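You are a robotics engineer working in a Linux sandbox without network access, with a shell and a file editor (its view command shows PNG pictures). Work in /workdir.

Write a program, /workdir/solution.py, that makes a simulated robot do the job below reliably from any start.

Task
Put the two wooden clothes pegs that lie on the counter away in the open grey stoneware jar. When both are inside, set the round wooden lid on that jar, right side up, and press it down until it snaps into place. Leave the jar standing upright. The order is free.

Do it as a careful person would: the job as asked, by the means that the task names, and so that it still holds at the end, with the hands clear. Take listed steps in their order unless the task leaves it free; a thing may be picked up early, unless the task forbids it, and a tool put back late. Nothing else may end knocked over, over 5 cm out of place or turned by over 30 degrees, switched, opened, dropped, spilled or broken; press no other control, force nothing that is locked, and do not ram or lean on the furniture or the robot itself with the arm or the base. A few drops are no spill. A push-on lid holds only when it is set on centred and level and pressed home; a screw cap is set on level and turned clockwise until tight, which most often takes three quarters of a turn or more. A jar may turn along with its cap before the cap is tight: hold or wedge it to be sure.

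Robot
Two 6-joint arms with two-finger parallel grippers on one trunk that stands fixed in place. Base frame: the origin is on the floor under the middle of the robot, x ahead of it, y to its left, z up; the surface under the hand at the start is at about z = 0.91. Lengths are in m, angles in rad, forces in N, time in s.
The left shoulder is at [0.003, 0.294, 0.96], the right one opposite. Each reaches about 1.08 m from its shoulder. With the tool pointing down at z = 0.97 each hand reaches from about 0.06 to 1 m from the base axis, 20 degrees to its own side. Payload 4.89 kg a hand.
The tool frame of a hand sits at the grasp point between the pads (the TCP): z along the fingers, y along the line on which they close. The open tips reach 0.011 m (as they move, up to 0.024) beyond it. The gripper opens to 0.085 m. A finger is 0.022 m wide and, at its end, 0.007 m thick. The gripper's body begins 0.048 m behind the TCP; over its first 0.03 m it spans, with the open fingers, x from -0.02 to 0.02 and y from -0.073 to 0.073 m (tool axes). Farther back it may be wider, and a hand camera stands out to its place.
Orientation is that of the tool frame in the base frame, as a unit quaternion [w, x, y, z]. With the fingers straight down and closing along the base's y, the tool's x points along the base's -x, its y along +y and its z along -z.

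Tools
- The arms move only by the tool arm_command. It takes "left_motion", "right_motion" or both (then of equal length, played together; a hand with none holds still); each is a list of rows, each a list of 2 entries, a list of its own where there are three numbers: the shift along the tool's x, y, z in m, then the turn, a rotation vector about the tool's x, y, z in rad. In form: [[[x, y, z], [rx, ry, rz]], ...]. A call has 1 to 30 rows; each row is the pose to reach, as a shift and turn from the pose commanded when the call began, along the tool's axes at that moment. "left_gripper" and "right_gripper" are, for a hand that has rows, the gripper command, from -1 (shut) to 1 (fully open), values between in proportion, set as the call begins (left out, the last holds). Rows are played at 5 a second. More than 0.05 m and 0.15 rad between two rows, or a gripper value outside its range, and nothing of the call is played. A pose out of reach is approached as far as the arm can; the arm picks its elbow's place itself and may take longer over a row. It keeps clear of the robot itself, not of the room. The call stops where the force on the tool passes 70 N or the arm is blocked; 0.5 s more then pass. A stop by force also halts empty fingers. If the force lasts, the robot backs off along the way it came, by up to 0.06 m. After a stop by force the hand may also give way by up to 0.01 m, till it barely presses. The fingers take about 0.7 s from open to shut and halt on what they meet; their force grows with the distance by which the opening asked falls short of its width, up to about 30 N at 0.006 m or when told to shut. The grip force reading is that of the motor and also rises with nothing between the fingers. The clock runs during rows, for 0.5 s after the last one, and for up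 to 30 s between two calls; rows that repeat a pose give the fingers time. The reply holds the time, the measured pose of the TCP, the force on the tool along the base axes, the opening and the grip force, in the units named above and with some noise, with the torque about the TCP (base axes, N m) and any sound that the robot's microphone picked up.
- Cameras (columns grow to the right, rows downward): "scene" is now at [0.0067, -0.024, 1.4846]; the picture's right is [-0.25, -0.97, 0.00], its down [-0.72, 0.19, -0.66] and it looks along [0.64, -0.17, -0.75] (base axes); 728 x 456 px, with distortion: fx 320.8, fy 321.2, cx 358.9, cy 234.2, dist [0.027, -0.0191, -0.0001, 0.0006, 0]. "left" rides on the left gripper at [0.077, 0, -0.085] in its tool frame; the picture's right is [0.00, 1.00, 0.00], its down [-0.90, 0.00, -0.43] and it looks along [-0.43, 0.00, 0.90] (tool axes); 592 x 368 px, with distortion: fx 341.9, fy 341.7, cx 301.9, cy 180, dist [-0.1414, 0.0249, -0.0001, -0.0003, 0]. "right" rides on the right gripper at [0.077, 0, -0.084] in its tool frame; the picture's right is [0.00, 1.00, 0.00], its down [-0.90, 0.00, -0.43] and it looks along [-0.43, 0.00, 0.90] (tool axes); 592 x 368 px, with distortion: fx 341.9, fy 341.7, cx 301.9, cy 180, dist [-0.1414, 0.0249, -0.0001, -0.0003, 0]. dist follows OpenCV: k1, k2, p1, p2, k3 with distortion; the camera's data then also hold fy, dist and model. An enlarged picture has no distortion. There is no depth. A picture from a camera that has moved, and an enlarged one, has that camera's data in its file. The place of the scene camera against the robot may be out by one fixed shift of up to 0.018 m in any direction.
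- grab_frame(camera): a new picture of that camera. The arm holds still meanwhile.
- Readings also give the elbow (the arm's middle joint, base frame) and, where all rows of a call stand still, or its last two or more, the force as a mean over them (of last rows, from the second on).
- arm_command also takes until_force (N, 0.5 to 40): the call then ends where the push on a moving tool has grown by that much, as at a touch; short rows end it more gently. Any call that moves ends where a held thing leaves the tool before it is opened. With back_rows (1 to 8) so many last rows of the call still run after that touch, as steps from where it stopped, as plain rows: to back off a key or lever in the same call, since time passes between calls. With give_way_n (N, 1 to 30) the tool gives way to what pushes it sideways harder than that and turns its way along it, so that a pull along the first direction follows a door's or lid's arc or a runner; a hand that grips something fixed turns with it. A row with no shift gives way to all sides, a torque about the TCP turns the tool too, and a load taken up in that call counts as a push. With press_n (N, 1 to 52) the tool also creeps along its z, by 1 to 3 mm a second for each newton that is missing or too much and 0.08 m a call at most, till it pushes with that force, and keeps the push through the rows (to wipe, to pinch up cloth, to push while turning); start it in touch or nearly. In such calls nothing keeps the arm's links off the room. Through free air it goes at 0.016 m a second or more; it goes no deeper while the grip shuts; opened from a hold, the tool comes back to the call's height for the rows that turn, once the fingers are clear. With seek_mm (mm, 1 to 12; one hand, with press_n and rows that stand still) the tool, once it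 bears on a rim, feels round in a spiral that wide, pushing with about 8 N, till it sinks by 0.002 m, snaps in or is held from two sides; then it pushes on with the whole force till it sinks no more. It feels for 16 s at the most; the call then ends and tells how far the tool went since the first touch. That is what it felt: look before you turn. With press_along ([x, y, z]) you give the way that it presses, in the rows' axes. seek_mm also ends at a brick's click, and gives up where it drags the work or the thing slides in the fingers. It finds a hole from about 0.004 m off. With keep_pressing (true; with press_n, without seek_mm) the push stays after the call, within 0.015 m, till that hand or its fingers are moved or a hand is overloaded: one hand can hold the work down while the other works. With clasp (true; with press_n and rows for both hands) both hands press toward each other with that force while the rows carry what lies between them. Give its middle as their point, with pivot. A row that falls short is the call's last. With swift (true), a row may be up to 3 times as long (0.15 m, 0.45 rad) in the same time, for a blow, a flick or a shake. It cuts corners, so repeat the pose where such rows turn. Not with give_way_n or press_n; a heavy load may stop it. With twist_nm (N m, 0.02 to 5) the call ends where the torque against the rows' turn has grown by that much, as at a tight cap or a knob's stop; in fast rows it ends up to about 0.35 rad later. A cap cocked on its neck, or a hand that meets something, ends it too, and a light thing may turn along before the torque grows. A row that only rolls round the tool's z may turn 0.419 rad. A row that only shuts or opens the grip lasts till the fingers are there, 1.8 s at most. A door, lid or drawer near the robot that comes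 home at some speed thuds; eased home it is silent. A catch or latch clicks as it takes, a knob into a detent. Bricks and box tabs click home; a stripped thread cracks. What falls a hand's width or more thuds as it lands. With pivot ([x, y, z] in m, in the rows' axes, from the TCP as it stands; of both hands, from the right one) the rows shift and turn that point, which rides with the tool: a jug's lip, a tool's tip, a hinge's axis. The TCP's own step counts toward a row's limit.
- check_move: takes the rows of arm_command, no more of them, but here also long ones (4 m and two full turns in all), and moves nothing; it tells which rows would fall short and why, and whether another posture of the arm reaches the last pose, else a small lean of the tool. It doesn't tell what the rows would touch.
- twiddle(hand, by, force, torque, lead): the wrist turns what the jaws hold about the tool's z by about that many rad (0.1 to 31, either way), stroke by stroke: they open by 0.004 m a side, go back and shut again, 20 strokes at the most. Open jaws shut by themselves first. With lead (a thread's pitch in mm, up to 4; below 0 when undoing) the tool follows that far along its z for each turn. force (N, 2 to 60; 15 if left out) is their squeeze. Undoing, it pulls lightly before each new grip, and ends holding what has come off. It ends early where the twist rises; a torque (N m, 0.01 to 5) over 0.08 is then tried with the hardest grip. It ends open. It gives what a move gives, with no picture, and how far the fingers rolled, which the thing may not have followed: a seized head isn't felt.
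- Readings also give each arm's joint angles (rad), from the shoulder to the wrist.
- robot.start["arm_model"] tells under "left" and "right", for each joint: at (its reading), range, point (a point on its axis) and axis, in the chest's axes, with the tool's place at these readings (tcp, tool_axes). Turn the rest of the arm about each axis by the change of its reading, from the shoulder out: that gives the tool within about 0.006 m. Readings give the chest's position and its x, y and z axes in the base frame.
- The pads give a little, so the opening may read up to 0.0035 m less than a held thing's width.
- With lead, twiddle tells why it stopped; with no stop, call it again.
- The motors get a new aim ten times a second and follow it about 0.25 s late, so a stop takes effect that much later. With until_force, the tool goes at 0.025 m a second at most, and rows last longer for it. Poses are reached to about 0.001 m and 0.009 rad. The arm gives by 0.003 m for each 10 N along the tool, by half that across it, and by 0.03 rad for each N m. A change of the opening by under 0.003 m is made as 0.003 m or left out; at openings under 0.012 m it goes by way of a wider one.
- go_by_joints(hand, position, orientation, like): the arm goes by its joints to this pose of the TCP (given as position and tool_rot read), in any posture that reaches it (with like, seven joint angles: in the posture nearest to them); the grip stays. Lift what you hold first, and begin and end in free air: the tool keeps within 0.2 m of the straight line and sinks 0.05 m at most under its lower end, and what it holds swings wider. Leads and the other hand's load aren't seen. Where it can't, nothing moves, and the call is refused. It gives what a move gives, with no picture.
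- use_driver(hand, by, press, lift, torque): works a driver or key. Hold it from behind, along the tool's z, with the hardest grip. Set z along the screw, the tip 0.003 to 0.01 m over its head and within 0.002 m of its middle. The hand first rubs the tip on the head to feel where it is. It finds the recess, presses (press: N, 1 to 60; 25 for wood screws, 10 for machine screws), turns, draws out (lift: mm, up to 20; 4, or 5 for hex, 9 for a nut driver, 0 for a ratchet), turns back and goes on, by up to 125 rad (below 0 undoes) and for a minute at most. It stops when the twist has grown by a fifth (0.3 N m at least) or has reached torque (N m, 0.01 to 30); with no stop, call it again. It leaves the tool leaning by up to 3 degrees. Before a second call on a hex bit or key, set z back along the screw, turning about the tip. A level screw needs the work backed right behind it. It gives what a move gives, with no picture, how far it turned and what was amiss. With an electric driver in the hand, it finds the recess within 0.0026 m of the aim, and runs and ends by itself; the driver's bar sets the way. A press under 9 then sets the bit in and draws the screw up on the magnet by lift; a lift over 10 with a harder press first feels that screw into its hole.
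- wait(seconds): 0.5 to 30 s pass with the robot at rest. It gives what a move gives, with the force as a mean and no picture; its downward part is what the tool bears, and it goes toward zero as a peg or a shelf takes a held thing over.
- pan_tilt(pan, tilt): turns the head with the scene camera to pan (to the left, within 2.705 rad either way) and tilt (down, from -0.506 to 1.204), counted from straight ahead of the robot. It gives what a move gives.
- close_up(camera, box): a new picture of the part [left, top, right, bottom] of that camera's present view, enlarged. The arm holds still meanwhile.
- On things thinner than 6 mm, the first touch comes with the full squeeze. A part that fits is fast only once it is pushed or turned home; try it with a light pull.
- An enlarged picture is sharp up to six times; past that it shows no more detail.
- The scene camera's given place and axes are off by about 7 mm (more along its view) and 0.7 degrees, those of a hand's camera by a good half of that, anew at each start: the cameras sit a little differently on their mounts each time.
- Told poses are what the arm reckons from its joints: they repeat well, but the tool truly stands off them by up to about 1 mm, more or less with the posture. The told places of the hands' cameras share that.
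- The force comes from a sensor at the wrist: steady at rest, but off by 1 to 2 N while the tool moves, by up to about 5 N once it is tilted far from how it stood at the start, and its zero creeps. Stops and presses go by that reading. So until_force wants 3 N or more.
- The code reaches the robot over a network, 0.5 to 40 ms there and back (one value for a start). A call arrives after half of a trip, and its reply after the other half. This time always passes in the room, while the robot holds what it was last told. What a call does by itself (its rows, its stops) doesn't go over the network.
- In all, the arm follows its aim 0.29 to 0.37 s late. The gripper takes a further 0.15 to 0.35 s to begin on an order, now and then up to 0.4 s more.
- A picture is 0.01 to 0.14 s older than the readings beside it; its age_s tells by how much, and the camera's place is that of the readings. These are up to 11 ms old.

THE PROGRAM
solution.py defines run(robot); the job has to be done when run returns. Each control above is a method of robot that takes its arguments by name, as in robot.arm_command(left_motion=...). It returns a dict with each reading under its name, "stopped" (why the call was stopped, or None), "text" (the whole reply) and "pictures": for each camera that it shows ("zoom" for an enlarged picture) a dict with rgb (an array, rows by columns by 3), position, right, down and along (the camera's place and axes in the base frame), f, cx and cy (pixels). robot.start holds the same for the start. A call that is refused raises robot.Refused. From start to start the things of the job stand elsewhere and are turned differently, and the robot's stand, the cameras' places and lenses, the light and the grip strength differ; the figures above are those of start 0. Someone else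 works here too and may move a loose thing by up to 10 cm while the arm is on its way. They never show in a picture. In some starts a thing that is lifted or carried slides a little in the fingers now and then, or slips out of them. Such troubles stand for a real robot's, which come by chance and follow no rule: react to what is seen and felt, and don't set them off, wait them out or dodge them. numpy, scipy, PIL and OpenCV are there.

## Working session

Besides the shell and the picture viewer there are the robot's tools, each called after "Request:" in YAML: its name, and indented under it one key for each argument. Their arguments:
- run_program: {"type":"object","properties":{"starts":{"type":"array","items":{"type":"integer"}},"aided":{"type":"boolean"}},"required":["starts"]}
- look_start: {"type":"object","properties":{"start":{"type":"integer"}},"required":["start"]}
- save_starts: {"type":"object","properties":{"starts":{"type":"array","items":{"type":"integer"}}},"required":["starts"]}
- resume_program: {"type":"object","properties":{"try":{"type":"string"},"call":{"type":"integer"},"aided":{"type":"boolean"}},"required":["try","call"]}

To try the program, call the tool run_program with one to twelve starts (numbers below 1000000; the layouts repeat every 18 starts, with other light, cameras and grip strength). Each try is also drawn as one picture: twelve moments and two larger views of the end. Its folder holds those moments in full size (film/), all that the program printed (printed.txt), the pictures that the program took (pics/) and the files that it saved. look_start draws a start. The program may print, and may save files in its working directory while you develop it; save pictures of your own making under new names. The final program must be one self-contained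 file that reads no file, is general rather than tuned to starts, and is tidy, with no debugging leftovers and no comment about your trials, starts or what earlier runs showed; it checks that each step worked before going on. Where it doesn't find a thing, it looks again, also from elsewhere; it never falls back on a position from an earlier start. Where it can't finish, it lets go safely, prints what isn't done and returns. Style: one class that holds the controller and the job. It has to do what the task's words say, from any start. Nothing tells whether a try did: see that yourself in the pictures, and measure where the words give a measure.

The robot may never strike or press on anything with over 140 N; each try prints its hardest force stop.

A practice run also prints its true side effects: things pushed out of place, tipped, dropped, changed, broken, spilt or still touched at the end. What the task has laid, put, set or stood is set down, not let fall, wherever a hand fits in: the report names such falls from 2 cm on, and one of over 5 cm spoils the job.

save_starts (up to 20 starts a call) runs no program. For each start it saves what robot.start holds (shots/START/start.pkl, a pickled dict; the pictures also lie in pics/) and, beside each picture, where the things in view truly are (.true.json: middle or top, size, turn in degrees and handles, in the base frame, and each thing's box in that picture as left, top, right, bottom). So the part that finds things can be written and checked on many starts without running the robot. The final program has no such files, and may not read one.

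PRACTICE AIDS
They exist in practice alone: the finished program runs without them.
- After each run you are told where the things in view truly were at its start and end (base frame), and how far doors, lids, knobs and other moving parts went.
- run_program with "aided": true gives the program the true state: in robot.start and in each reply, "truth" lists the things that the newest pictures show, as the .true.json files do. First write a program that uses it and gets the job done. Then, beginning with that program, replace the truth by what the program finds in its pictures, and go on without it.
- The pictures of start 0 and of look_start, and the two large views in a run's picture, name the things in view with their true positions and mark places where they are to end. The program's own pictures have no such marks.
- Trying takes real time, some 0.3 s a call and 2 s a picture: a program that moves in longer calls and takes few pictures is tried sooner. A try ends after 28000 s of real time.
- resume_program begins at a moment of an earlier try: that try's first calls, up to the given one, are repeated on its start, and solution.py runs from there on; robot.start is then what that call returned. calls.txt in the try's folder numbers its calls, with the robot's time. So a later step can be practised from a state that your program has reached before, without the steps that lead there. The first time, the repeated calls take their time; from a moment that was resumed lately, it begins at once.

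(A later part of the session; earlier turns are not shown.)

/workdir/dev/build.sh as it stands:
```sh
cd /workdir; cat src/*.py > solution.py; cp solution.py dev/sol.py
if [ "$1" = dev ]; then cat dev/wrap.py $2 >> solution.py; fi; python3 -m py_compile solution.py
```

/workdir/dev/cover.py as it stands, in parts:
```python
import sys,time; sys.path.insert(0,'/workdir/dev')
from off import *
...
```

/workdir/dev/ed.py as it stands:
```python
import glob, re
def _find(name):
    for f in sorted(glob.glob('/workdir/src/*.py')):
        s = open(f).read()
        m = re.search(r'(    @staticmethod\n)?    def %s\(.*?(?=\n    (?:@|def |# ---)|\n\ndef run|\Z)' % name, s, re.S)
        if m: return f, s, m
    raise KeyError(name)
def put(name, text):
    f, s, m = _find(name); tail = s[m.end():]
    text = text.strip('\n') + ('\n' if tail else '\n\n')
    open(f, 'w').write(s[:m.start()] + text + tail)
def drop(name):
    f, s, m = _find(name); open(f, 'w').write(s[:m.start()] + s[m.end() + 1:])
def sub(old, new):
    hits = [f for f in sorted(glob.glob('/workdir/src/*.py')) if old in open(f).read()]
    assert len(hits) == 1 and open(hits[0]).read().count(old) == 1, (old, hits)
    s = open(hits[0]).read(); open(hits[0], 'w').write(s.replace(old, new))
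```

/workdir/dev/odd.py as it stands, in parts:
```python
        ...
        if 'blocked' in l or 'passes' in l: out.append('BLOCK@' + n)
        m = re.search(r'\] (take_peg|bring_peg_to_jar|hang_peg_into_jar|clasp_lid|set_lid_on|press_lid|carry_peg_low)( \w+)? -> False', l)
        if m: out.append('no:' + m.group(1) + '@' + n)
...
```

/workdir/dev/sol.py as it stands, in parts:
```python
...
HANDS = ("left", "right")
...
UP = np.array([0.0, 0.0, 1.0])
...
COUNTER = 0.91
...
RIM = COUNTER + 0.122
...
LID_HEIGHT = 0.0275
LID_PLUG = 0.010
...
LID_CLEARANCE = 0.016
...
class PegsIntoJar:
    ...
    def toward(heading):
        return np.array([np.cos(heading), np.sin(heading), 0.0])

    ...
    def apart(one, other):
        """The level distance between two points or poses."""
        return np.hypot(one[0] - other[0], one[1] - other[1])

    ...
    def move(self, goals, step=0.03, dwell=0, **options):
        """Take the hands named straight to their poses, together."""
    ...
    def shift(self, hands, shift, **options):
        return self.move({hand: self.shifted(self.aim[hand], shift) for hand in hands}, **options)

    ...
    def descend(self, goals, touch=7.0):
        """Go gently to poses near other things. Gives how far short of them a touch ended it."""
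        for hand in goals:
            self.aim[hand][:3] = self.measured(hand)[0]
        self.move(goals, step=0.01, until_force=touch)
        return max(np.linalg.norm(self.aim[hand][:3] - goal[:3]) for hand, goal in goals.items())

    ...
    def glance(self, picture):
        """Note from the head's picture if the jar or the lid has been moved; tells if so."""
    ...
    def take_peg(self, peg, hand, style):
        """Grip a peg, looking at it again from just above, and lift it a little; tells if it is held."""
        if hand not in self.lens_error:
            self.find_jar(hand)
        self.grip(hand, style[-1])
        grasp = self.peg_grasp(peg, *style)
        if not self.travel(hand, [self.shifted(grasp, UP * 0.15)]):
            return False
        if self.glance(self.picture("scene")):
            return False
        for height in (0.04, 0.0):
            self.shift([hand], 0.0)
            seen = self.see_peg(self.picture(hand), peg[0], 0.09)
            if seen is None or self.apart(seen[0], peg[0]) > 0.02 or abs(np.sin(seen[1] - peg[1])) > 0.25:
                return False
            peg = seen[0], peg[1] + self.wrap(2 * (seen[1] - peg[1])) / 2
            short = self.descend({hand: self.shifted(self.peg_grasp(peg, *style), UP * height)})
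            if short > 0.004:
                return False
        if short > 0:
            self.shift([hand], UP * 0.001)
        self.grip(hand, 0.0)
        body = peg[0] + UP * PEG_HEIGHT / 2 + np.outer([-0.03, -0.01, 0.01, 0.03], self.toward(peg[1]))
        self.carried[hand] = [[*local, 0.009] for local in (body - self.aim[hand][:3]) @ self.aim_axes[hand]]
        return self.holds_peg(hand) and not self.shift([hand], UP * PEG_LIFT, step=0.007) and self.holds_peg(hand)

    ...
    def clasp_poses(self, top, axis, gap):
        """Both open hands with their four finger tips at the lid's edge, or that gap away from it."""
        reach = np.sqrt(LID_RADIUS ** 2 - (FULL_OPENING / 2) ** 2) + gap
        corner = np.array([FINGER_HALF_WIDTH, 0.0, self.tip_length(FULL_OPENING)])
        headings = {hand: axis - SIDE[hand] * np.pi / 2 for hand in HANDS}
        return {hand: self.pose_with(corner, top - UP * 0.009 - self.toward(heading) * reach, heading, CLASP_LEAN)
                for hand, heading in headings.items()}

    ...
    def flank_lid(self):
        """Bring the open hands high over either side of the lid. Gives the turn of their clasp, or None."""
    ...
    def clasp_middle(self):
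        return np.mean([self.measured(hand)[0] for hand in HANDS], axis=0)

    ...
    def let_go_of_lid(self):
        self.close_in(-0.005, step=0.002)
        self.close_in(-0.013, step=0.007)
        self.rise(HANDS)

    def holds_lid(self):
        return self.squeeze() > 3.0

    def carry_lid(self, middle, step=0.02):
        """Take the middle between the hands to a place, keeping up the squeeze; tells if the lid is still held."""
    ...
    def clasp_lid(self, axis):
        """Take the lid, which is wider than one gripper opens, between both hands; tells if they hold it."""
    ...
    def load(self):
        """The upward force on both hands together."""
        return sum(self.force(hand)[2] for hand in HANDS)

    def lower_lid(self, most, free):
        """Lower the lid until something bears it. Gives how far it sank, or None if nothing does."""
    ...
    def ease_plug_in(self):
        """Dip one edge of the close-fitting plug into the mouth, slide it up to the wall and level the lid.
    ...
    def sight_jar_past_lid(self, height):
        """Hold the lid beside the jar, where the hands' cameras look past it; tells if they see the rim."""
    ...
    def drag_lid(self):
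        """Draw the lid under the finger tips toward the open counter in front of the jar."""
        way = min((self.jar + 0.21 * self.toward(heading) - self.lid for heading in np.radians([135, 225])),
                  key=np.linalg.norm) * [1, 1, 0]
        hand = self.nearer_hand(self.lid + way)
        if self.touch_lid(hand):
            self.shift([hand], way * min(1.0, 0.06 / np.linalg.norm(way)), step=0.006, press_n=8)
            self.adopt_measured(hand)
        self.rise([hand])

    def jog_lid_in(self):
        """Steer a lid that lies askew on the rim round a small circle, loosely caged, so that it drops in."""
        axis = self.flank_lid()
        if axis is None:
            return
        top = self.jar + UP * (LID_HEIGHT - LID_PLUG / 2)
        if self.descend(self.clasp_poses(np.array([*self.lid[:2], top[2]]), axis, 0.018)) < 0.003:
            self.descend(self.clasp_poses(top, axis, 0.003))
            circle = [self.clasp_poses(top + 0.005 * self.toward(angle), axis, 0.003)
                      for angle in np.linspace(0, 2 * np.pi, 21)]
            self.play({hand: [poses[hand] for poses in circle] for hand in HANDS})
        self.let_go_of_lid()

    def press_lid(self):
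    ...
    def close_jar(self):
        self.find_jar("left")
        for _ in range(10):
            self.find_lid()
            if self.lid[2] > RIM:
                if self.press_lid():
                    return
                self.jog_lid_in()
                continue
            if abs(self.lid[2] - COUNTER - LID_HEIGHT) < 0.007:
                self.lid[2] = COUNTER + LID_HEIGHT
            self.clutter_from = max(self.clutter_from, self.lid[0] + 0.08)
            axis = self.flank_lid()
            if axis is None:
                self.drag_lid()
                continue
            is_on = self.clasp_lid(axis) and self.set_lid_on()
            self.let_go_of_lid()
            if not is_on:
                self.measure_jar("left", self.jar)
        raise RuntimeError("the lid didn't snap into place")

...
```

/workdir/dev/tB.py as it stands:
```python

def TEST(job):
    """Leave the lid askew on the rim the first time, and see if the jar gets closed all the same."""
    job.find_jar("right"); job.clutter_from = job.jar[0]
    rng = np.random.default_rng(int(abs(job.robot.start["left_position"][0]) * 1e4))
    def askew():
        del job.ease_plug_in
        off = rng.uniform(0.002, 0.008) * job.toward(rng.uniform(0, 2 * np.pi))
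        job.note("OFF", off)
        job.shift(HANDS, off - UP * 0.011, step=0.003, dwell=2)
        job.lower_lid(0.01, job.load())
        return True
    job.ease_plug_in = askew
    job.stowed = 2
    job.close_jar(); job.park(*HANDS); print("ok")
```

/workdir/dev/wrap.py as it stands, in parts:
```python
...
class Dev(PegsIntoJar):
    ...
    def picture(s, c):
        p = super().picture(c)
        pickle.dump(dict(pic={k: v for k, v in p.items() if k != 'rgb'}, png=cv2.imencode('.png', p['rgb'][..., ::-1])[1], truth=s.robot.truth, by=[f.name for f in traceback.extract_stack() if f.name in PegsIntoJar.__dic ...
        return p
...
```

```bash
cd /workdir && cat > /tmp/e3.py <<'E'
import sys; sys.path.insert(0,'/workdir/dev')
from ed import *
put('jog_lid_in','''
    def jog_lid_in(self):
        """Slide a lid that lies askew on the rim to and fro, loosely caged by the fingers, so that it slips in."""
        axis = self.flank_lid()
        if axis is None:
            return
        top = np.array([*self.lid[:2], RIM + LID_HEIGHT - LID_PLUG / 2])
        if self.descend(self.clasp_poses(top, axis, 0.018)) < 0.003:
            strokes = [0.012 * self.toward(angle) for angle in np.radians([0, 180, 0, 90, 270, 90])]
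            for stroke in (0.0, *strokes[:3], 0.0, *strokes[3:], 0.0):
                self.move(self.clasp_poses(top + stroke, axis, 0.006), step=0.003, dwell=1)
        self.let_go_of_lid()
''')
E
python3 /tmp/e3.py && sh dev/build.sh dev dev/tB.py
```

```text
(no output)
```

Request:
run_program:
  starts: [3,4,5]
  aided: true

```text
start 3: the program ran to its end; ended at 179 s after 132 calls; force stops 0; side effects: none; picture: runs/021_start3/film.png
truly, at the start (base frame, m): clothes peg middle [0.298, -0.362, 0.915], turned -47.0 degrees; clothes peg middle [0.289, -0.225, 0.915], turned 56.0 degrees; stoneware jar middle [0.558, -0.006, 0.971], turned 100.0 degrees; lid middle [0.46, 0.15, 0.924], turned -90.0 degrees; clothes peg leg middle [0.307, -0.36, 0.915], turned to -0.0 degrees (shut 0.0, open 16.0); radish seed dish middle [0.68, -0.34, 0.933], turned -90.0 degrees; rag middle [0.668, 0.232, 0.915], its own corners [[0.525, 0.309, 0.911], [0.624, 0.095, 0.911], [0.775, 0.139, 0.924], [0.586, 0.281, 0.914]], 61% lying open; clothes peg leg middle [0.285, -0.217, 0.915], turned to -0.0 degrees (shut 0.0, open 16.0); radish seed pouch middle [0.77, 0.114, 0.973]; kitchen scale middle [0.65, -0.51, 0.919], turned -86.0 degrees; kitchen scale tare button middle [0.568, -0.571, 0.929], slid to -0.0 (shut 0.0, open 0.002); mesh lid middle [0.7, -0.1, 0.919], turned -90.0 degrees
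truly, at the end (base frame, m): clothes peg middle [0.298, -0.362, 0.915], turned -47.0 degrees; clothes peg middle [0.289, -0.225, 0.915], turned 56.0 degrees; stoneware jar middle [0.558, -0.007, 0.971], turned 100.0 degrees; clothes peg leg middle [0.307, -0.36, 0.915], turned to -0.0 degrees (shut 0.0, open 16.0); clothes peg leg middle [0.285, -0.217, 0.915], turned to -0.0 degrees (shut 0.0, open 16.0); lid middle [0.558, -0.007, 1.036], turned -86.0 degrees; radish seed dish middle [0.68, -0.34, 0.933], turned -90.0 degrees
truly, parts that move: clothes peg leg turns from 0 (shut) to 16 (open) degrees: -0 at the start, -0 to -0 on the way, -0 at the end; clothes peg leg turns from 0 (shut) to 16 (open) degrees: -0 at the start, -0 to -0 on the way, -0 at the end; kitchen scale tare button slides from 0 (shut) to 2 (open) mm: -0 at the start, -0 to -0 on the way, -0 at the end; clothes peg leg turns from 0 (shut) to 16 (open) degrees: -0 at the start, -0 to -0 on the way, -0 at the end; right crockery cupboard door turns from 0 (shut) to 108 (open) degrees: 0 at the start, 0 to 0 on the way, 0 at the end; seed cupboard drawer slides from 0 (shut) to 475 (open) mm: 0 at the start, 0 to 0 on the way, 0 at the end
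ok

start 4: the program ran to its end; ended at 572 s after 385 calls; force stops 0; side effects: none; picture: runs/021_start4/film.png
truly, at the start (base frame, m): clothes peg middle [0.456, -0.43, 0.915], turned -102.0 degrees; clothes peg middle [0.308, -0.231, 0.915], turned -74.0 degrees; stoneware jar middle [0.621, -0.069, 0.971], turned 151.0 degrees; lid middle [0.51, 0.15, 0.924], turned -90.0 degrees; clothes peg leg middle [0.317, -0.233, 0.915], turned to -0.0 degrees (shut 0.0, open 16.0)
truly, at the end (base frame, m): clothes peg middle [0.456, -0.43, 0.915], turned -102.0 degrees; clothes peg middle [0.308, -0.231, 0.915], turned -74.0 degrees; stoneware jar middle [0.616, -0.07, 0.971], turned 165.0 degrees; lid middle [0.624, -0.076, 1.045], turned -97.0 degrees; mesh lid middle [0.75, -0.1, 0.919], turned -90.0 degrees; radish seed pouch middle [0.82, 0.114, 0.973]; radish seed dish middle [0.73, -0.34, 0.933], turned -90.0 degrees; teaspoon middle [0.82, 0.0, 0.917], turned 38.0 degrees; measuring cup middle [0.88, -0.235, 0.936], turned 10.0 degrees; rag middle [0.718, 0.232, 0.915], its own corners [[0.575, 0.309, 0.911], [0.674, 0.095, 0.911], [0.825, 0.139, 0.924], [0.636, 0.281, 0.914]], 61% lying open; pea seed pouch middle [0.97, 0.016, 0.973]; clothes peg leg middle [0.317, -0.233, 0.915], turned to -0.0 degrees (shut 0.0, open 16.0); mason jar middle [0.95, 0.144, 0.996], turned -88.0 degrees; clothes peg leg middle [0.463, -0.436, 0.915], turned to -0.0 degrees (shut 0.0, open 16.0); lentil dish middle [0.88, -0.42, 0.933], turned -90.0 degrees; kitchen scale middle [0.7, -0.51, 0.919], turned -86.0 degrees
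truly, parts that move: clothes peg leg turns from 0 (shut) to 16 (open) degrees: -0 at the start, -0 to -0 on the way, -0 at the end; clothes peg leg turns from 0 (shut) to 16 (open) degrees: -0 at the start, -0 to -0 on the way, -0 at the end; clothes peg leg turns from 0 (shut) to 16 (open) degrees: -0 at the start, -0 to -0 on the way, -0 at the end; seed cupboard drawer slides from 0 (shut) to 475 (open) mm: 0 at the start, 0 to 0 on the way, 0 at the end
Traceback (most recent call last):
  File "solution.py", line 1189, in run
    (TEST if 'TEST' in globals() else Dev.run)(job)
    ~~~~~~~~~~~~~~~~~~~~~~~~~~~~~~~~~~~~~~~~~~^^^^^
  File "solution.py", line 1209, in TEST
    job.close_jar(); job.park(*HANDS); print("ok")
    ~~~~~~~~~~~~~^^
  File "solution.py", line 1120, in close_jar
    raise RuntimeError("the lid didn't snap into place")
RuntimeError: the lid didn't snap into place

start 5: the program ran to its end; ended at 580 s after 385 calls; force stops 0; side effects: none; picture: runs/021_start5/film.png
truly, at the start (base frame, m): clothes peg middle [0.482, -0.072, 0.915], turned 76.0 degrees; clothes peg middle [0.355, -0.074, 0.915], turned 117.0 degrees; stoneware jar middle [0.588, 0.049, 0.971], turned 90.0 degrees; clothes peg leg middle [0.347, -0.074, 0.915], turned to -0.0 degrees (shut 0.0, open 16.0); lid middle [0.46, 0.2, 0.924], turned -90.0 degrees; clothes peg leg middle [0.475, -0.066, 0.915], turned to -0.0 degrees (shut 0.0, open 16.0); rag middle [0.668, 0.282, 0.915], its own corners [[0.525, 0.359, 0.911], [0.624, 0.145, 0.911], [0.775, 0.189, 0.924], [0.586, 0.331, 0.914]], 61% lying open; radish seed pouch middle [0.77, 0.164, 0.973]
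truly, at the end (base frame, m): clothes peg middle [0.482, -0.072, 0.915], turned 76.0 degrees; clothes peg middle [0.355, -0.074, 0.915], turned 117.0 degrees; stoneware jar middle [0.59, 0.053, 0.971], turned 95.0 degrees; lid middle [0.605, 0.063, 1.046], turned -81.0 degrees; radish seed pouch middle [0.77, 0.164, 0.973]; mesh lid middle [0.7, -0.05, 0.919], turned -90.0 degrees; clothes peg leg middle [0.475, -0.066, 0.915], turned to -0.0 degrees (shut 0.0, open 16.0); rag middle [0.668, 0.282, 0.915], its own corners [[0.525, 0.359, 0.911], [0.624, 0.145, 0.911], [0.775, 0.189, 0.924], [0.586, 0.331, 0.914]], 61% lying open; teaspoon middle [0.77, 0.05, 0.917], turned 38.0 degrees; mason jar middle [0.9, 0.194, 0.996], turned -88.0 degrees; measuring cup middle [0.83, -0.185, 0.936], turned 10.0 degrees; clothes peg leg middle [0.347, -0.074, 0.915], turned to -0.0 degrees (shut 0.0, open 16.0); radish seed dish middle [0.68, -0.29, 0.933], turned -90.0 degrees; pea seed pouch middle [0.92, 0.066, 0.973]
truly, parts that move: clothes peg leg turns from 0 (shut) to 16 (open) degrees: -0 at the start, -0 to -0 on the way, -0 at the end; clothes peg leg turns from 0 (shut) to 16 (open) degrees: -0 at the start, -0 to -0 on the way, -0 at the end; kitchen scale tare button slides from 0 (shut) to 2 (open) mm: -0 at the start, -0 to -0 on the way, -0 at the end; seed cupboard drawer slides from 0 (shut) to 475 (open) mm: 0 at the start, 0 to 0 on the way, 0 at the end
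Traceback (most recent call last):
  File "solution.py", line 1189, in run
    (TEST if 'TEST' in globals() else Dev.run)(job)
    ~~~~~~~~~~~~~~~~~~~~~~~~~~~~~~~~~~~~~~~~~~^^^^^
  File "solution.py", line 1209, in TEST
    job.close_jar(); job.park(*HANDS); print("ok")
    ~~~~~~~~~~~~~^^
  File "solution.py", line 1120, in close_jar
    raise RuntimeError("the lid didn't snap into place")
RuntimeError: the lid didn't snap into place
```

```bash
cd /workdir && python3 dev/odd.py 021; for s in 3 4 5; do grep -h -E "OFF|jog_lid|press_lid" runs/021_start$s/log.txt | sed 's/peg \[[^|]*| //g; s/ jar \[.*TRUE//; s/  */ /g' | cut -c1-200; echo; done
```

```text
3 touch 11.4 pressed 11.4 no:press_lid@94 jog_lid_in@114 touch 1.4 pressed 1.1 SLIP@128
4 touch 11.8 pressed 11.8 no:press_lid@93 jog_lid_in@113 touch 13.5 pressed 13.5 no:press_lid@127 jog_lid_in@147 touch 10.6 pressed 10.6 no:press_lid@161 jog_lid_in@181 touch 10.4 pressed 10.4 no:press_lid@195 jog_lid_in@215 touch 10.5 pressed 10.5 no:press_lid@229 jog_lid_in@249 touch 10.7 pressed 10.7 no:press_lid@263 jog_lid_in@283 touch 10.5 pressed 10.5 no:press_lid@297 jog_lid_in@317 touch 10.5 pressed 10.5 no:press_lid@331 jog_lid_in@351 touch 10.3 pressed 10.3 no:press_lid@365 jog_lid_in@385 CRASH
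5 touch 12.6 pressed 12.6 no:press_lid@93 jog_lid_in@113 touch 11.0 pressed 11.0 no:press_lid@127 jog_lid_in@147 touch 10.9 pressed 10.9 no:press_lid@161 jog_lid_in@181 touch 12.5 pressed 12.5 no:press_lid@195 jog_lid_in@215 touch 10.9 pressed 10.9 no:press_lid@229 jog_lid_in@249 touch 11.0 pressed 11.0 no:press_lid@263 jog_lid_in@283 touch 10.9 pressed 10.9 no:press_lid@297 jog_lid_in@317 touch 10.8 pressed 10.8 no:press_lid@331 jog_lid_in@351 touch 10.8 pressed 10.8 no:press_lid@365 jog_lid_in@385 CRASH
[70 89s] # OFF [ 0.002 -0.0035 0. ]
[94 120s] press_lid -> False jar [0.558, -0.006, 0.971] y100 t0 | lid [0.559, -0.007, 1.043] y-87 t8
[114 155s] jog_lid_in -> None jar [0.558, -0.007, 0.971] y100 t0 | lid [0.558, -0.006, 1.037] y-86 t0
[130 177s] press_lid -> True jar [0.558, -0.007, 0.971] y100 t0 | lid [0.558, -0.007, 1.036] y-86 t0

[69 92s] # OFF [-0.0016 -0.0058 0. ]
[93 122s] press_lid -> False jar [0.621, -0.069, 0.971] y152 t0 | lid [0.62, -0.073, 1.045] y-90 t9
[113 157s] jog_lid_in -> None jar [0.618, -0.067, 0.971] y156 t0 | lid [0.621, -0.076, 1.045] y-91 t14
[127 174s] press_lid -> False jar [0.618, -0.067, 0.971] y156 t0 | lid [0.62, -0.074, 1.045] y-91 t10
[147 208s] jog_lid_in -> None jar [0.62, -0.07, 0.971] y162 t0 | lid [0.623, -0.079, 1.045] y-93 t13
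[161 225s] press_lid -> False jar [0.62, -0.07, 0.971] y162 t0 | lid [0.622, -0.076, 1.045] y-92 t10
[181 260s] jog_lid_in -> None jar [0.619, -0.069, 0.971] y162 t0 | lid [0.623, -0.08, 1.045] y-95 t17
[195 277s] press_lid -> False jar [0.619, -0.069, 0.971] y162 t0 | lid [0.623, -0.078, 1.045] y-95 t14
[215 312s] jog_lid_in -> None jar [0.619, -0.068, 0.971] y163 t0 | lid [0.623, -0.081, 1.046] y-96 t18
[229 329s] press_lid -> False jar [0.619, -0.068, 0.971] y163 t0 | lid [0.624, -0.083, 1.046] y-95 t0
[249 364s] jog_lid_in -> None jar [0.619, -0.069, 0.971] y161 t0 | lid [0.623, -0.081, 1.046] y-94 t22
[263 380s] press_lid -> False jar [0.619, -0.069, 0.971] y161 t0 | lid [0.624, -0.084, 1.046] y-93 t0
[283 416s] jog_lid_in -> None jar [0.618, -0.07, 0.971] y160 t0 | lid [0.622, -0.078, 1.045] y-84 t12
[297 433s] press_lid -> False jar [0.618, -0.07, 0.971] y160 t0 | lid [0.621, -0.077, 1.045] y-84 t9
[317 468s] jog_lid_in -> None jar [0.614, -0.071, 0.971] y164 t0 | lid [0.623, -0.077, 1.045] y-89 t14
[331 485s] press_lid -> False jar [0.614, -0.071, 0.971] y164 t0 | lid [0.621, -0.076, 1.045] y-89 t14
[351 520s] jog_lid_in -> None jar [0.615, -0.071, 0.971] y165 t0 | lid [0.624, -0.076, 1.045] y-94 t14
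[365 537s] press_lid -> False jar [0.615, -0.071, 0.971] y165 t0 | lid [0.623, -0.076, 1.045] y-94 t11
[385 572s] jog_lid_in -> None jar [0.616, -0.07, 0.971] y165 t0 | lid [0.624, -0.076, 1.045] y-97 t14

[69 85s] # OFF [ 0.0048 -0.0011 0. ]
[93 116s] press_lid -> False jar [0.588, 0.049, 0.971] y90 t0 | lid [0.591, 0.049, 1.044] y-90 t9
[113 152s] jog_lid_in -> None jar [0.586, 0.049, 0.971] y90 t0 | lid [0.595, 0.047, 1.045] y-91 t14
[127 169s] press_lid -> False jar [0.586, 0.049, 0.971] y90 t0 | lid [0.593, 0.048, 1.045] y-92 t9
[147 206s] jog_lid_in -> None jar [0.586, 0.05, 0.971] y88 t0 | lid [0.596, 0.048, 1.045] y-97 t15
[161 223s] press_lid -> False jar [0.586, 0.05, 0.971] y88 t0 | lid [0.595, 0.048, 1.045] y-97 t14
[181 259s] jog_lid_in -> None jar [0.59, 0.052, 0.971] y94 t0 | lid [0.597, 0.051, 1.045] y-94 t9
[195 277s] press_lid -> False jar [0.59, 0.052, 0.971] y94 t0 | lid [0.595, 0.051, 1.044] y-95 t8
[215 313s] jog_lid_in -> None jar [0.59, 0.053, 0.971] y95 t0 | lid [0.602, 0.051, 1.046] y-94 t21
[229 331s] press_lid -> False jar [0.59, 0.053, 0.971] y95 t0 | lid [0.607, 0.05, 1.046] y-94 t0
[249 367s] jog_lid_in -> None jar [0.59, 0.053, 0.971] y95 t0 | lid [0.604, 0.054, 1.046] y-96 t0
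[263 384s] press_lid -> False jar [0.59, 0.053, 0.971] y95 t0 | lid [0.604, 0.054, 1.046] y-96 t0
[283 420s] jog_lid_in -> None jar [0.59, 0.053, 0.971] y95 t0 | lid [0.603, 0.059, 1.046] y-87 t0
[297 437s] press_lid -> False jar [0.59, 0.053, 0.971] y95 t0 | lid [0.603, 0.059, 1.046] y-87 t0
[317 473s] jog_lid_in -> None jar [0.59, 0.053, 0.971] y95 t0 | lid [0.603, 0.062, 1.046] y-82 t0
[331 490s] press_lid -> False jar [0.59, 0.053, 0.971] y95 t0 | lid [0.603, 0.062, 1.046] y-82 t0
[351 526s] jog_lid_in -> None jar [0.59, 0.053, 0.971] y95 t0 | lid [0.604, 0.059, 1.047] y-83 t24
[365 544s] press_lid -> False jar [0.59, 0.053, 0.971] y95 t0 | lid [0.608, 0.06, 1.046] y-84 t0
[385 580s] jog_lid_in -> None jar [0.59, 0.053, 0.971] y95 t0 | lid [0.605, 0.063, 1.046] y-81 t0
```

```bash
cd /workdir && cat > /tmp/e4.py <<'E'
import sys; sys.path.insert(0,'/workdir/dev')
from ed import *
drop('jog_lid_in')
put('set_lid_on','''
    def set_lid_down(self, rest, clear):
        """Carry the clasped lid at a clear height and set it down where the hands' middle comes to rest."""
        if self.holds_lid() and all(self.carry_lid([*place[:2], clear]) for place in (self.clasp_middle(), rest)):
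            self.carry_lid(rest + UP * 0.015)
        self.lower_lid(self.clasp_middle()[2] - rest[2] + 0.01, self.load())

    def set_lid_on(self):
        """Carry the clasped lid over the jar and lower its plug into the mouth, or else put it back."""
        rest = self.clasp_middle()
        clear = rest[2] - self.lid[2] + RIM + LID_HEIGHT + LID_CLEARANCE
        held = self.carry_lid(rest + UP * 0.01, 0.004)
        for _ in range(3):
            if not (held and self.carry_lid([*self.clasp_middle()[:2], clear]) and self.sight_jar_past_lid(clear)
                    and self.carry_lid([*self.jar[:2], clear])):
                break
            if self.ease_plug_in():
                self.jar = np.array([*self.clasp_middle()[:2], RIM])
                self.lid = self.jar + UP * (LID_HEIGHT - LID_PLUG)
                return True
        self.set_lid_down(rest, clear)
        return False

    def open_spot(self):
        """Where the lid's top would be on the open counter in front of the jar."""
        spots = [self.jar + 0.21 * self.toward(heading) for heading in np.radians([135, 225])]
        return np.array([*min(spots, key=lambda spot: self.apart(spot, self.lid))[:2], COUNTER + LID_HEIGHT])

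    def take_lid_off(self):
        """Lift a lid that lies askew on the rim off again and lay it on the counter."""
        self.lid[2] = RIM + LID_HEIGHT - 0.65 * LID_PLUG
        axis = self.flank_lid()
        if axis is None:
            raise RuntimeError("the lid lies askew on the jar, out of the hands' reach")
        if self.clasp_lid(axis):
            middle, spot = self.clasp_middle(), self.open_spot()
            self.carry_lid(middle + UP * 0.02, 0.004)
            self.set_lid_down(middle + spot - self.lid, middle[2] + 0.035)
            self.lid = spot
        self.let_go_of_lid()
''')
sub('''        way = min((self.jar + 0.21 * self.toward(heading) - self.lid for heading in np.radians([135, 225])),
                  key=np.linalg.norm) * [1, 1, 0]
''','''        way = (self.open_spot() - self.lid) * [1, 1, 0]
''')
sub('''        if self.glance(self.picture("scene")):
            return False
        for height in (0.04, 0.0):
            self.shift(HANDS, 0.0)''','''        if self.lid[2] < RIM and self.glance(self.picture("scene")):
            return False
        for height in (0.04, 0.0):
            self.shift(HANDS, 0.0)''')
sub("self.jog_lid_in()","self.take_lid_off()")
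E
python3 /tmp/e4.py && sed -i 's/jog_lid_in/take_lid_off/' dev/wrap.py dev/odd.py && sh dev/build.sh dev dev/tB.py
```

```text
(no output)
```

Request:
run_program:
  starts: [3,4,5,6]
  aided: true

```text
start 3: the program ran to its end; ended at 267 s after 211 calls; force stops 0; side effects: none; picture: runs/022_start3/film.png
truly, at the start (base frame, m): clothes peg middle [0.298, -0.362, 0.915], turned -47.0 degrees; clothes peg middle [0.289, -0.225, 0.915], turned 56.0 degrees; stoneware jar middle [0.558, -0.006, 0.971], turned 100.0 degrees; lid middle [0.46, 0.15, 0.924], turned -90.0 degrees; clothes peg leg middle [0.307, -0.36, 0.915], turned to -0.0 degrees (shut 0.0, open 16.0); radish seed dish middle [0.68, -0.34, 0.933], turned -90.0 degrees; rag middle [0.668, 0.232, 0.915], its own corners [[0.525, 0.309, 0.911], [0.624, 0.095, 0.911], [0.775, 0.139, 0.924], [0.586, 0.281, 0.914]], 61% lying open; clothes peg leg middle [0.285, -0.217, 0.915], turned to -0.0 degrees (shut 0.0, open 16.0); radish seed pouch middle [0.77, 0.114, 0.973]; kitchen scale middle [0.65, -0.51, 0.919], turned -86.0 degrees; kitchen scale tare button middle [0.568, -0.571, 0.929], slid to -0.0 (shut 0.0, open 0.002); mesh lid middle [0.7, -0.1, 0.919], turned -90.0 degrees
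truly, at the end (base frame, m): clothes peg middle [0.298, -0.362, 0.915], turned -47.0 degrees; clothes peg middle [0.289, -0.225, 0.915], turned 56.0 degrees; stoneware jar middle [0.561, -0.015, 0.971], turned 96.0 degrees; clothes peg leg middle [0.307, -0.36, 0.915], turned to -0.0 degrees (shut 0.0, open 16.0); clothes peg leg middle [0.285, -0.217, 0.915], turned to -0.0 degrees (shut 0.0, open 16.0); lid middle [0.561, -0.015, 1.036], turned -84.0 degrees; radish seed dish middle [0.68, -0.34, 0.933], turned -90.0 degrees; kitchen scale tare button middle [0.568, -0.571, 0.929], slid to -0.0 (shut 0.0, open 0.002)
truly, parts that move: clothes peg leg turns from 0 (shut) to 16 (open) degrees: -0 at the start, -0 to -0 on the way, -0 at the end; clothes peg leg turns from 0 (shut) to 16 (open) degrees: -0 at the start, -0 to -0 on the way, -0 at the end; kitchen scale tare button slides from 0 (shut) to 2 (open) mm: -0 at the start, -0 to -0 on the way, -0 at the end; clothes peg leg turns from 0 (shut) to 16 (open) degrees: -0 at the start, -0 to -0 on the way, -0 at the end; right crockery cupboard door turns from 0 (shut) to 108 (open) degrees: 0 at the start, 0 to 0 on the way, 0 at the end; seed cupboard drawer slides from 0 (shut) to 475 (open) mm: 0 at the start, 0 to 0 on the way, 0 at the end
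ok

start 4: the program ran to its end; ended at 297 s after 242 calls; force stops 0; side effects: none; picture: runs/022_start4/film.png
truly, at the start (base frame, m): clothes peg middle [0.456, -0.43, 0.915], turned -102.0 degrees; clothes peg middle [0.308, -0.231, 0.915], turned -74.0 degrees; stoneware jar middle [0.621, -0.069, 0.971], turned 151.0 degrees; lid middle [0.51, 0.15, 0.924], turned -90.0 degrees; clothes peg leg middle [0.317, -0.233, 0.915], turned to -0.0 degrees (shut 0.0, open 16.0)
truly, at the end (base frame, m): clothes peg middle [0.456, -0.43, 0.915], turned -102.0 degrees; clothes peg middle [0.308, -0.231, 0.915], turned -74.0 degrees; stoneware jar middle [0.626, -0.074, 0.971], turned 146.0 degrees; clothes peg leg middle [0.463, -0.436, 0.915], turned to -0.0 degrees (shut 0.0, open 16.0); clothes peg leg middle [0.317, -0.233, 0.915], turned to -0.0 degrees (shut 0.0, open 16.0); lid middle [0.626, -0.074, 1.036], turned -90.0 degrees
truly, parts that move: clothes peg leg turns from 0 (shut) to 16 (open) degrees: -0 at the start, -0 to -0 on the way, -0 at the end; clothes peg leg turns from 0 (shut) to 16 (open) degrees: -0 at the start, -0 to -0 on the way, -0 at the end; clothes peg leg turns from 0 (shut) to 16 (open) degrees: -0 at the start, -0 to -0 on the way, -0 at the end; seed cupboard drawer slides from 0 (shut) to 475 (open) mm: 0 at the start, 0 to 0 on the way, 0 at the end; right crockery cupboard door turns from 0 (shut) to 108 (open) degrees: 0 at the start, 0 to 0 on the way, 0 at the end
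ok

start 5: the program ran to its end; ended at 291 s after 235 calls; force stops 0; side effects: none; picture: runs/022_start5/film.png
truly, at the start (base frame, m): clothes peg middle [0.482, -0.072, 0.915], turned 76.0 degrees; clothes peg middle [0.355, -0.074, 0.915], turned 117.0 degrees; stoneware jar middle [0.588, 0.049, 0.971], turned 90.0 degrees; clothes peg leg middle [0.347, -0.074, 0.915], turned to -0.0 degrees (shut 0.0, open 16.0); lid middle [0.46, 0.2, 0.924], turned -90.0 degrees; clothes peg leg middle [0.475, -0.066, 0.915], turned to -0.0 degrees (shut 0.0, open 16.0); rag middle [0.668, 0.282, 0.915], its own corners [[0.525, 0.359, 0.911], [0.624, 0.145, 0.911], [0.775, 0.189, 0.924], [0.586, 0.331, 0.914]], 61% lying open; radish seed pouch middle [0.77, 0.164, 0.973]
truly, at the end (base frame, m): clothes peg middle [0.482, -0.072, 0.915], turned 76.0 degrees; clothes peg middle [0.355, -0.074, 0.915], turned 117.0 degrees; stoneware jar middle [0.594, 0.036, 0.971], turned 87.0 degrees; lid middle [0.594, 0.036, 1.036], turned -92.0 degrees; kitchen scale tare button middle [0.568, -0.521, 0.929], slid to -0.0 (shut 0.0, open 0.002); radish seed dish middle [0.68, -0.29, 0.933], turned -90.0 degrees; kitchen scale middle [0.65, -0.46, 0.919], turned -86.0 degrees; rag middle [0.668, 0.282, 0.915], its own corners [[0.525, 0.359, 0.911], [0.624, 0.145, 0.911], [0.775, 0.189, 0.924], [0.586, 0.331, 0.914]], 61% lying open; clothes peg leg middle [0.347, -0.074, 0.915], turned to -0.0 degrees (shut 0.0, open 16.0); clothes peg leg middle [0.475, -0.066, 0.915], turned to -0.0 degrees (shut 0.0, open 16.0)
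truly, parts that move: clothes peg leg turns from 0 (shut) to 16 (open) degrees: -0 at the start, -0 to -0 on the way, -0 at the end; clothes peg leg turns from 0 (shut) to 16 (open) degrees: -0 at the start, -0 to -0 on the way, -0 at the end; kitchen scale tare button slides from 0 (shut) to 2 (open) mm: -0 at the start, -0 to -0 on the way, -0 at the end; seed cupboard drawer slides from 0 (shut) to 475 (open) mm: 0 at the start, 0 to 0 on the way, 0 at the end
ok

start 6: the program ran to its end; ended at 374 s after 302 calls; force stops 0; side effects: none; picture: runs/022_start6/film.png
truly, at the start (base frame, m): clothes peg middle [0.36, -0.109, 0.915], turned -60.0 degrees; clothes peg middle [0.257, -0.216, 0.915], turned -114.0 degrees; stoneware jar middle [0.558, -0.018, 0.971], turned 31.0 degrees; clothes peg leg middle [0.369, -0.109, 0.915], turned to -0.0 degrees (shut 0.0, open 16.0); lid middle [0.46, 0.15, 0.924], turned -90.0 degrees; clothes peg leg middle [0.262, -0.223, 0.915], turned to -0.0 degrees (shut 0.0, open 16.0); radish seed dish middle [0.68, -0.34, 0.933], turned -90.0 degrees; mesh lid middle [0.7, -0.1, 0.919], turned -90.0 degrees
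truly, at the end (base frame, m): clothes peg middle [0.355, -0.101, 0.915], turned -64.0 degrees; clothes peg middle [0.257, -0.216, 0.915], turned -114.0 degrees; stoneware jar middle [0.562, -0.027, 0.971], turned 26.0 degrees; clothes peg leg middle [0.262, -0.223, 0.915], turned to -0.0 degrees (shut 0.0, open 16.0); lid middle [0.562, -0.027, 1.036], turned -88.0 degrees; clothes peg leg middle [0.363, -0.101, 0.915], turned to -0.0 degrees (shut 0.0, open 16.0); radish seed dish middle [0.68, -0.34, 0.933], turned -90.0 degrees; kitchen scale tare button middle [0.568, -0.571, 0.929], slid to -0.0 (shut 0.0, open 0.002); rag middle [0.668, 0.232, 0.915], its own corners [[0.525, 0.309, 0.911], [0.624, 0.095, 0.911], [0.775, 0.139, 0.924], [0.586, 0.281, 0.914]], 61% lying open
truly, parts that move: clothes peg leg turns from 0 (shut) to 16 (open) degrees: -0 at the start, -0 to -0 on the way, -0 at the end; clothes peg leg turns from 0 (shut) to 16 (open) degrees: -0 at the start, -0 to -0 on the way, -0 at the end; clothes peg leg turns from 0 (shut) to 16 (open) degrees: -0 at the start, -0 to -0 on the way, -0 at the end; seed cupboard drawer slides from 0 (shut) to 475 (open) mm: 0 at the start, 0 to 0 on the way, 0 at the end; kitchen scale tare button slides from 0 (shut) to 2 (open) mm: -0 at the start, -0 to -0 on the way, -0 at the end; clothes peg leg turns from 0 (shut) to 16 (open) degrees: -0 at the start, -0 to -0 on the way, -0 at the end; clothes peg leg turns from 0 (shut) to 16 (open) degrees: -0 at the start, -0 to -0 on the way, -0 at the end; clothes peg leg turns from 0 (shut) to 16 (open) degrees: -0 at the start, -0 to -0 on the way, -0 at the end
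ok
```

```bash
cd /workdir && python3 dev/odd.py 022; for s in 3 4 5 6; do grep -h -E "OFF|take_lid|press_lid|clasp_lid" runs/022_start$s/log.txt | sed 's/peg \[[^|]*| //g; s/ jar \[.*TRUE//; s/  */ /g' | cut -c1-200 | head -12; echo; done
```

```text
3 touch 10.6 pressed 10.6 no:press_lid@94 take_lid_off@137 sank 5.7 touch 2.1 pressed 1.1
4 touch 11.1 pressed 11.1 no:press_lid@93 no:clasp_lid@105 take_lid_off@108 touch 11.1 pressed 11.1 no:press_lid@122 take_lid_off@163 sank 4.6 touch 1.7 pressed 0.7
5 touch 12.0 pressed 12.0 no:press_lid@94 take_lid_off@135 sank 4.4 JARMOVED15@215 touch 2.5 pressed 1.0
6 touch 11.0 pressed 11.0 no:press_lid@94 no:clasp_lid@103 take_lid_off@106 touch 11.0 pressed 11.0 no:press_lid@120 no:clasp_lid@132 take_lid_off@135 touch 10.7 pressed 10.7 no:press_lid@149 no:clasp_lid@161 take_lid_off@164 touch 10.9 pressed 10.9 no:press_lid@178 take_lid_off@218 sank 5.1 touch 1.3 pressed -0.0
[61 78s] clasp_lid -> True jar [0.558, -0.006, 0.971] y100 t0 | lid [0.46, 0.152, 0.925] y-87 t1
[70 88s] # OFF [ 0.002 -0.0035 0. ]
[94 118s] press_lid -> False jar [0.558, -0.006, 0.971] y100 t0 | lid [0.559, -0.007, 1.043] y-88 t8
[114 141s] clasp_lid -> True jar [0.558, -0.005, 0.971] y98 t0 | lid [0.561, -0.008, 1.044] y-87 t9
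[137 172s] take_lid_off -> None jar [0.558, -0.005, 0.971] y98 t0 | lid [0.412, 0.139, 0.924] y-87 t0
[161 201s] clasp_lid -> True jar [0.558, -0.005, 0.971] y98 t0 | lid [0.412, 0.14, 0.924] y-84 t0
[209 265s] press_lid -> True jar [0.561, -0.015, 0.971] y96 t0 | lid [0.561, -0.015, 1.036] y-84 t0

[57 77s] clasp_lid -> True jar [0.621, -0.069, 0.971] y151 t0 | lid [0.511, 0.151, 0.924] y-91 t0
[69 90s] # OFF [-0.0016 -0.0058 0. ]
[93 119s] press_lid -> False jar [0.621, -0.069, 0.971] y151 t0 | lid [0.62, -0.073, 1.044] y-90 t8
[105 132s] clasp_lid -> False jar [0.621, -0.069, 0.971] y151 t0 | lid [0.62, -0.073, 1.044] y-90 t8
[108 136s] take_lid_off -> None jar [0.621, -0.069, 0.971] y151 t0 | lid [0.62, -0.073, 1.044] y-90 t8
[122 152s] press_lid -> False jar [0.621, -0.069, 0.971] y151 t0 | lid [0.62, -0.073, 1.044] y-90 t8
[141 174s] clasp_lid -> True jar [0.621, -0.069, 0.971] y152 t0 | lid [0.621, -0.073, 1.044] y-89 t8
[163 203s] take_lid_off -> None jar [0.621, -0.069, 0.971] y152 t0 | lid [0.472, 0.072, 0.924] y-89 t0
[187 230s] clasp_lid -> True jar [0.621, -0.069, 0.971] y152 t0 | lid [0.473, 0.073, 0.924] y-89 t0
[240 294s] press_lid -> True jar [0.626, -0.074, 0.971] y146 t0 | lid [0.626, -0.074, 1.036] y-90 t0

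[60 74s] clasp_lid -> True jar [0.588, 0.049, 0.971] y90 t0 | lid [0.46, 0.201, 0.924] y-89 t1
[70 84s] # OFF [ 0.0048 -0.0011 0. ]
[94 115s] press_lid -> False jar [0.588, 0.049, 0.971] y90 t0 | lid [0.59, 0.048, 1.043] y-90 t7
[113 137s] clasp_lid -> True jar [0.588, 0.05, 0.971] y89 t0 | lid [0.591, 0.048, 1.044] y-91 t7
[135 166s] take_lid_off -> None jar [0.588, 0.05, 0.971] y89 t0 | lid [0.446, 0.196, 0.924] y-92 t0
[159 195s] clasp_lid -> True jar [0.588, 0.05, 0.971] y89 t0 | lid [0.445, 0.197, 0.924] y-91 t0
[233 288s] press_lid -> True jar [0.594, 0.036, 0.971] y87 t0 | lid [0.594, 0.036, 1.036] y-92 t0

[60 74s] clasp_lid -> True jar [0.558, -0.018, 0.971] y31 t0 | lid [0.46, 0.15, 0.924] y-90 t1
[70 85s] # OFF [ 0.0029 -0.0015 0. ]
[94 116s] press_lid -> False jar [0.558, -0.019, 0.971] y31 t0 | lid [0.561, -0.02, 1.043] y-91 t8
[103 125s] clasp_lid -> False jar [0.558, -0.019, 0.971] y31 t0 | lid [0.561, -0.02, 1.043] y-91 t8
[106 128s] take_lid_off -> None jar [0.558, -0.019, 0.971] y31 t0 | lid [0.561, -0.02, 1.043] y-91 t8
[120 145s] press_lid -> False jar [0.558, -0.019, 0.971] y31 t0 | lid [0.56, -0.02, 1.043] y-91 t8
[132 158s] clasp_lid -> False jar [0.558, -0.019, 0.971] y31 t0 | lid [0.56, -0.02, 1.043] y-91 t8
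[135 162s] take_lid_off -> None jar [0.558, -0.019, 0.971] y31 t0 | lid [0.56, -0.02, 1.043] y-91 t8
[149 179s] press_lid -> False jar [0.558, -0.019, 0.971] y31 t0 | lid [0.56, -0.02, 1.043] y-91 t8
[161 192s] clasp_lid -> False jar [0.558, -0.019, 0.971] y31 t0 | lid [0.56, -0.02, 1.043] y-91 t8
[164 196s] take_lid_off -> None jar [0.558, -0.019, 0.971] y31 t0 | lid [0.56, -0.02, 1.043] y-91 t8
[178 213s] press_lid -> False jar [0.558, -0.019, 0.971] y31 t0 | lid [0.56, -0.02, 1.043] y-91 t8
```

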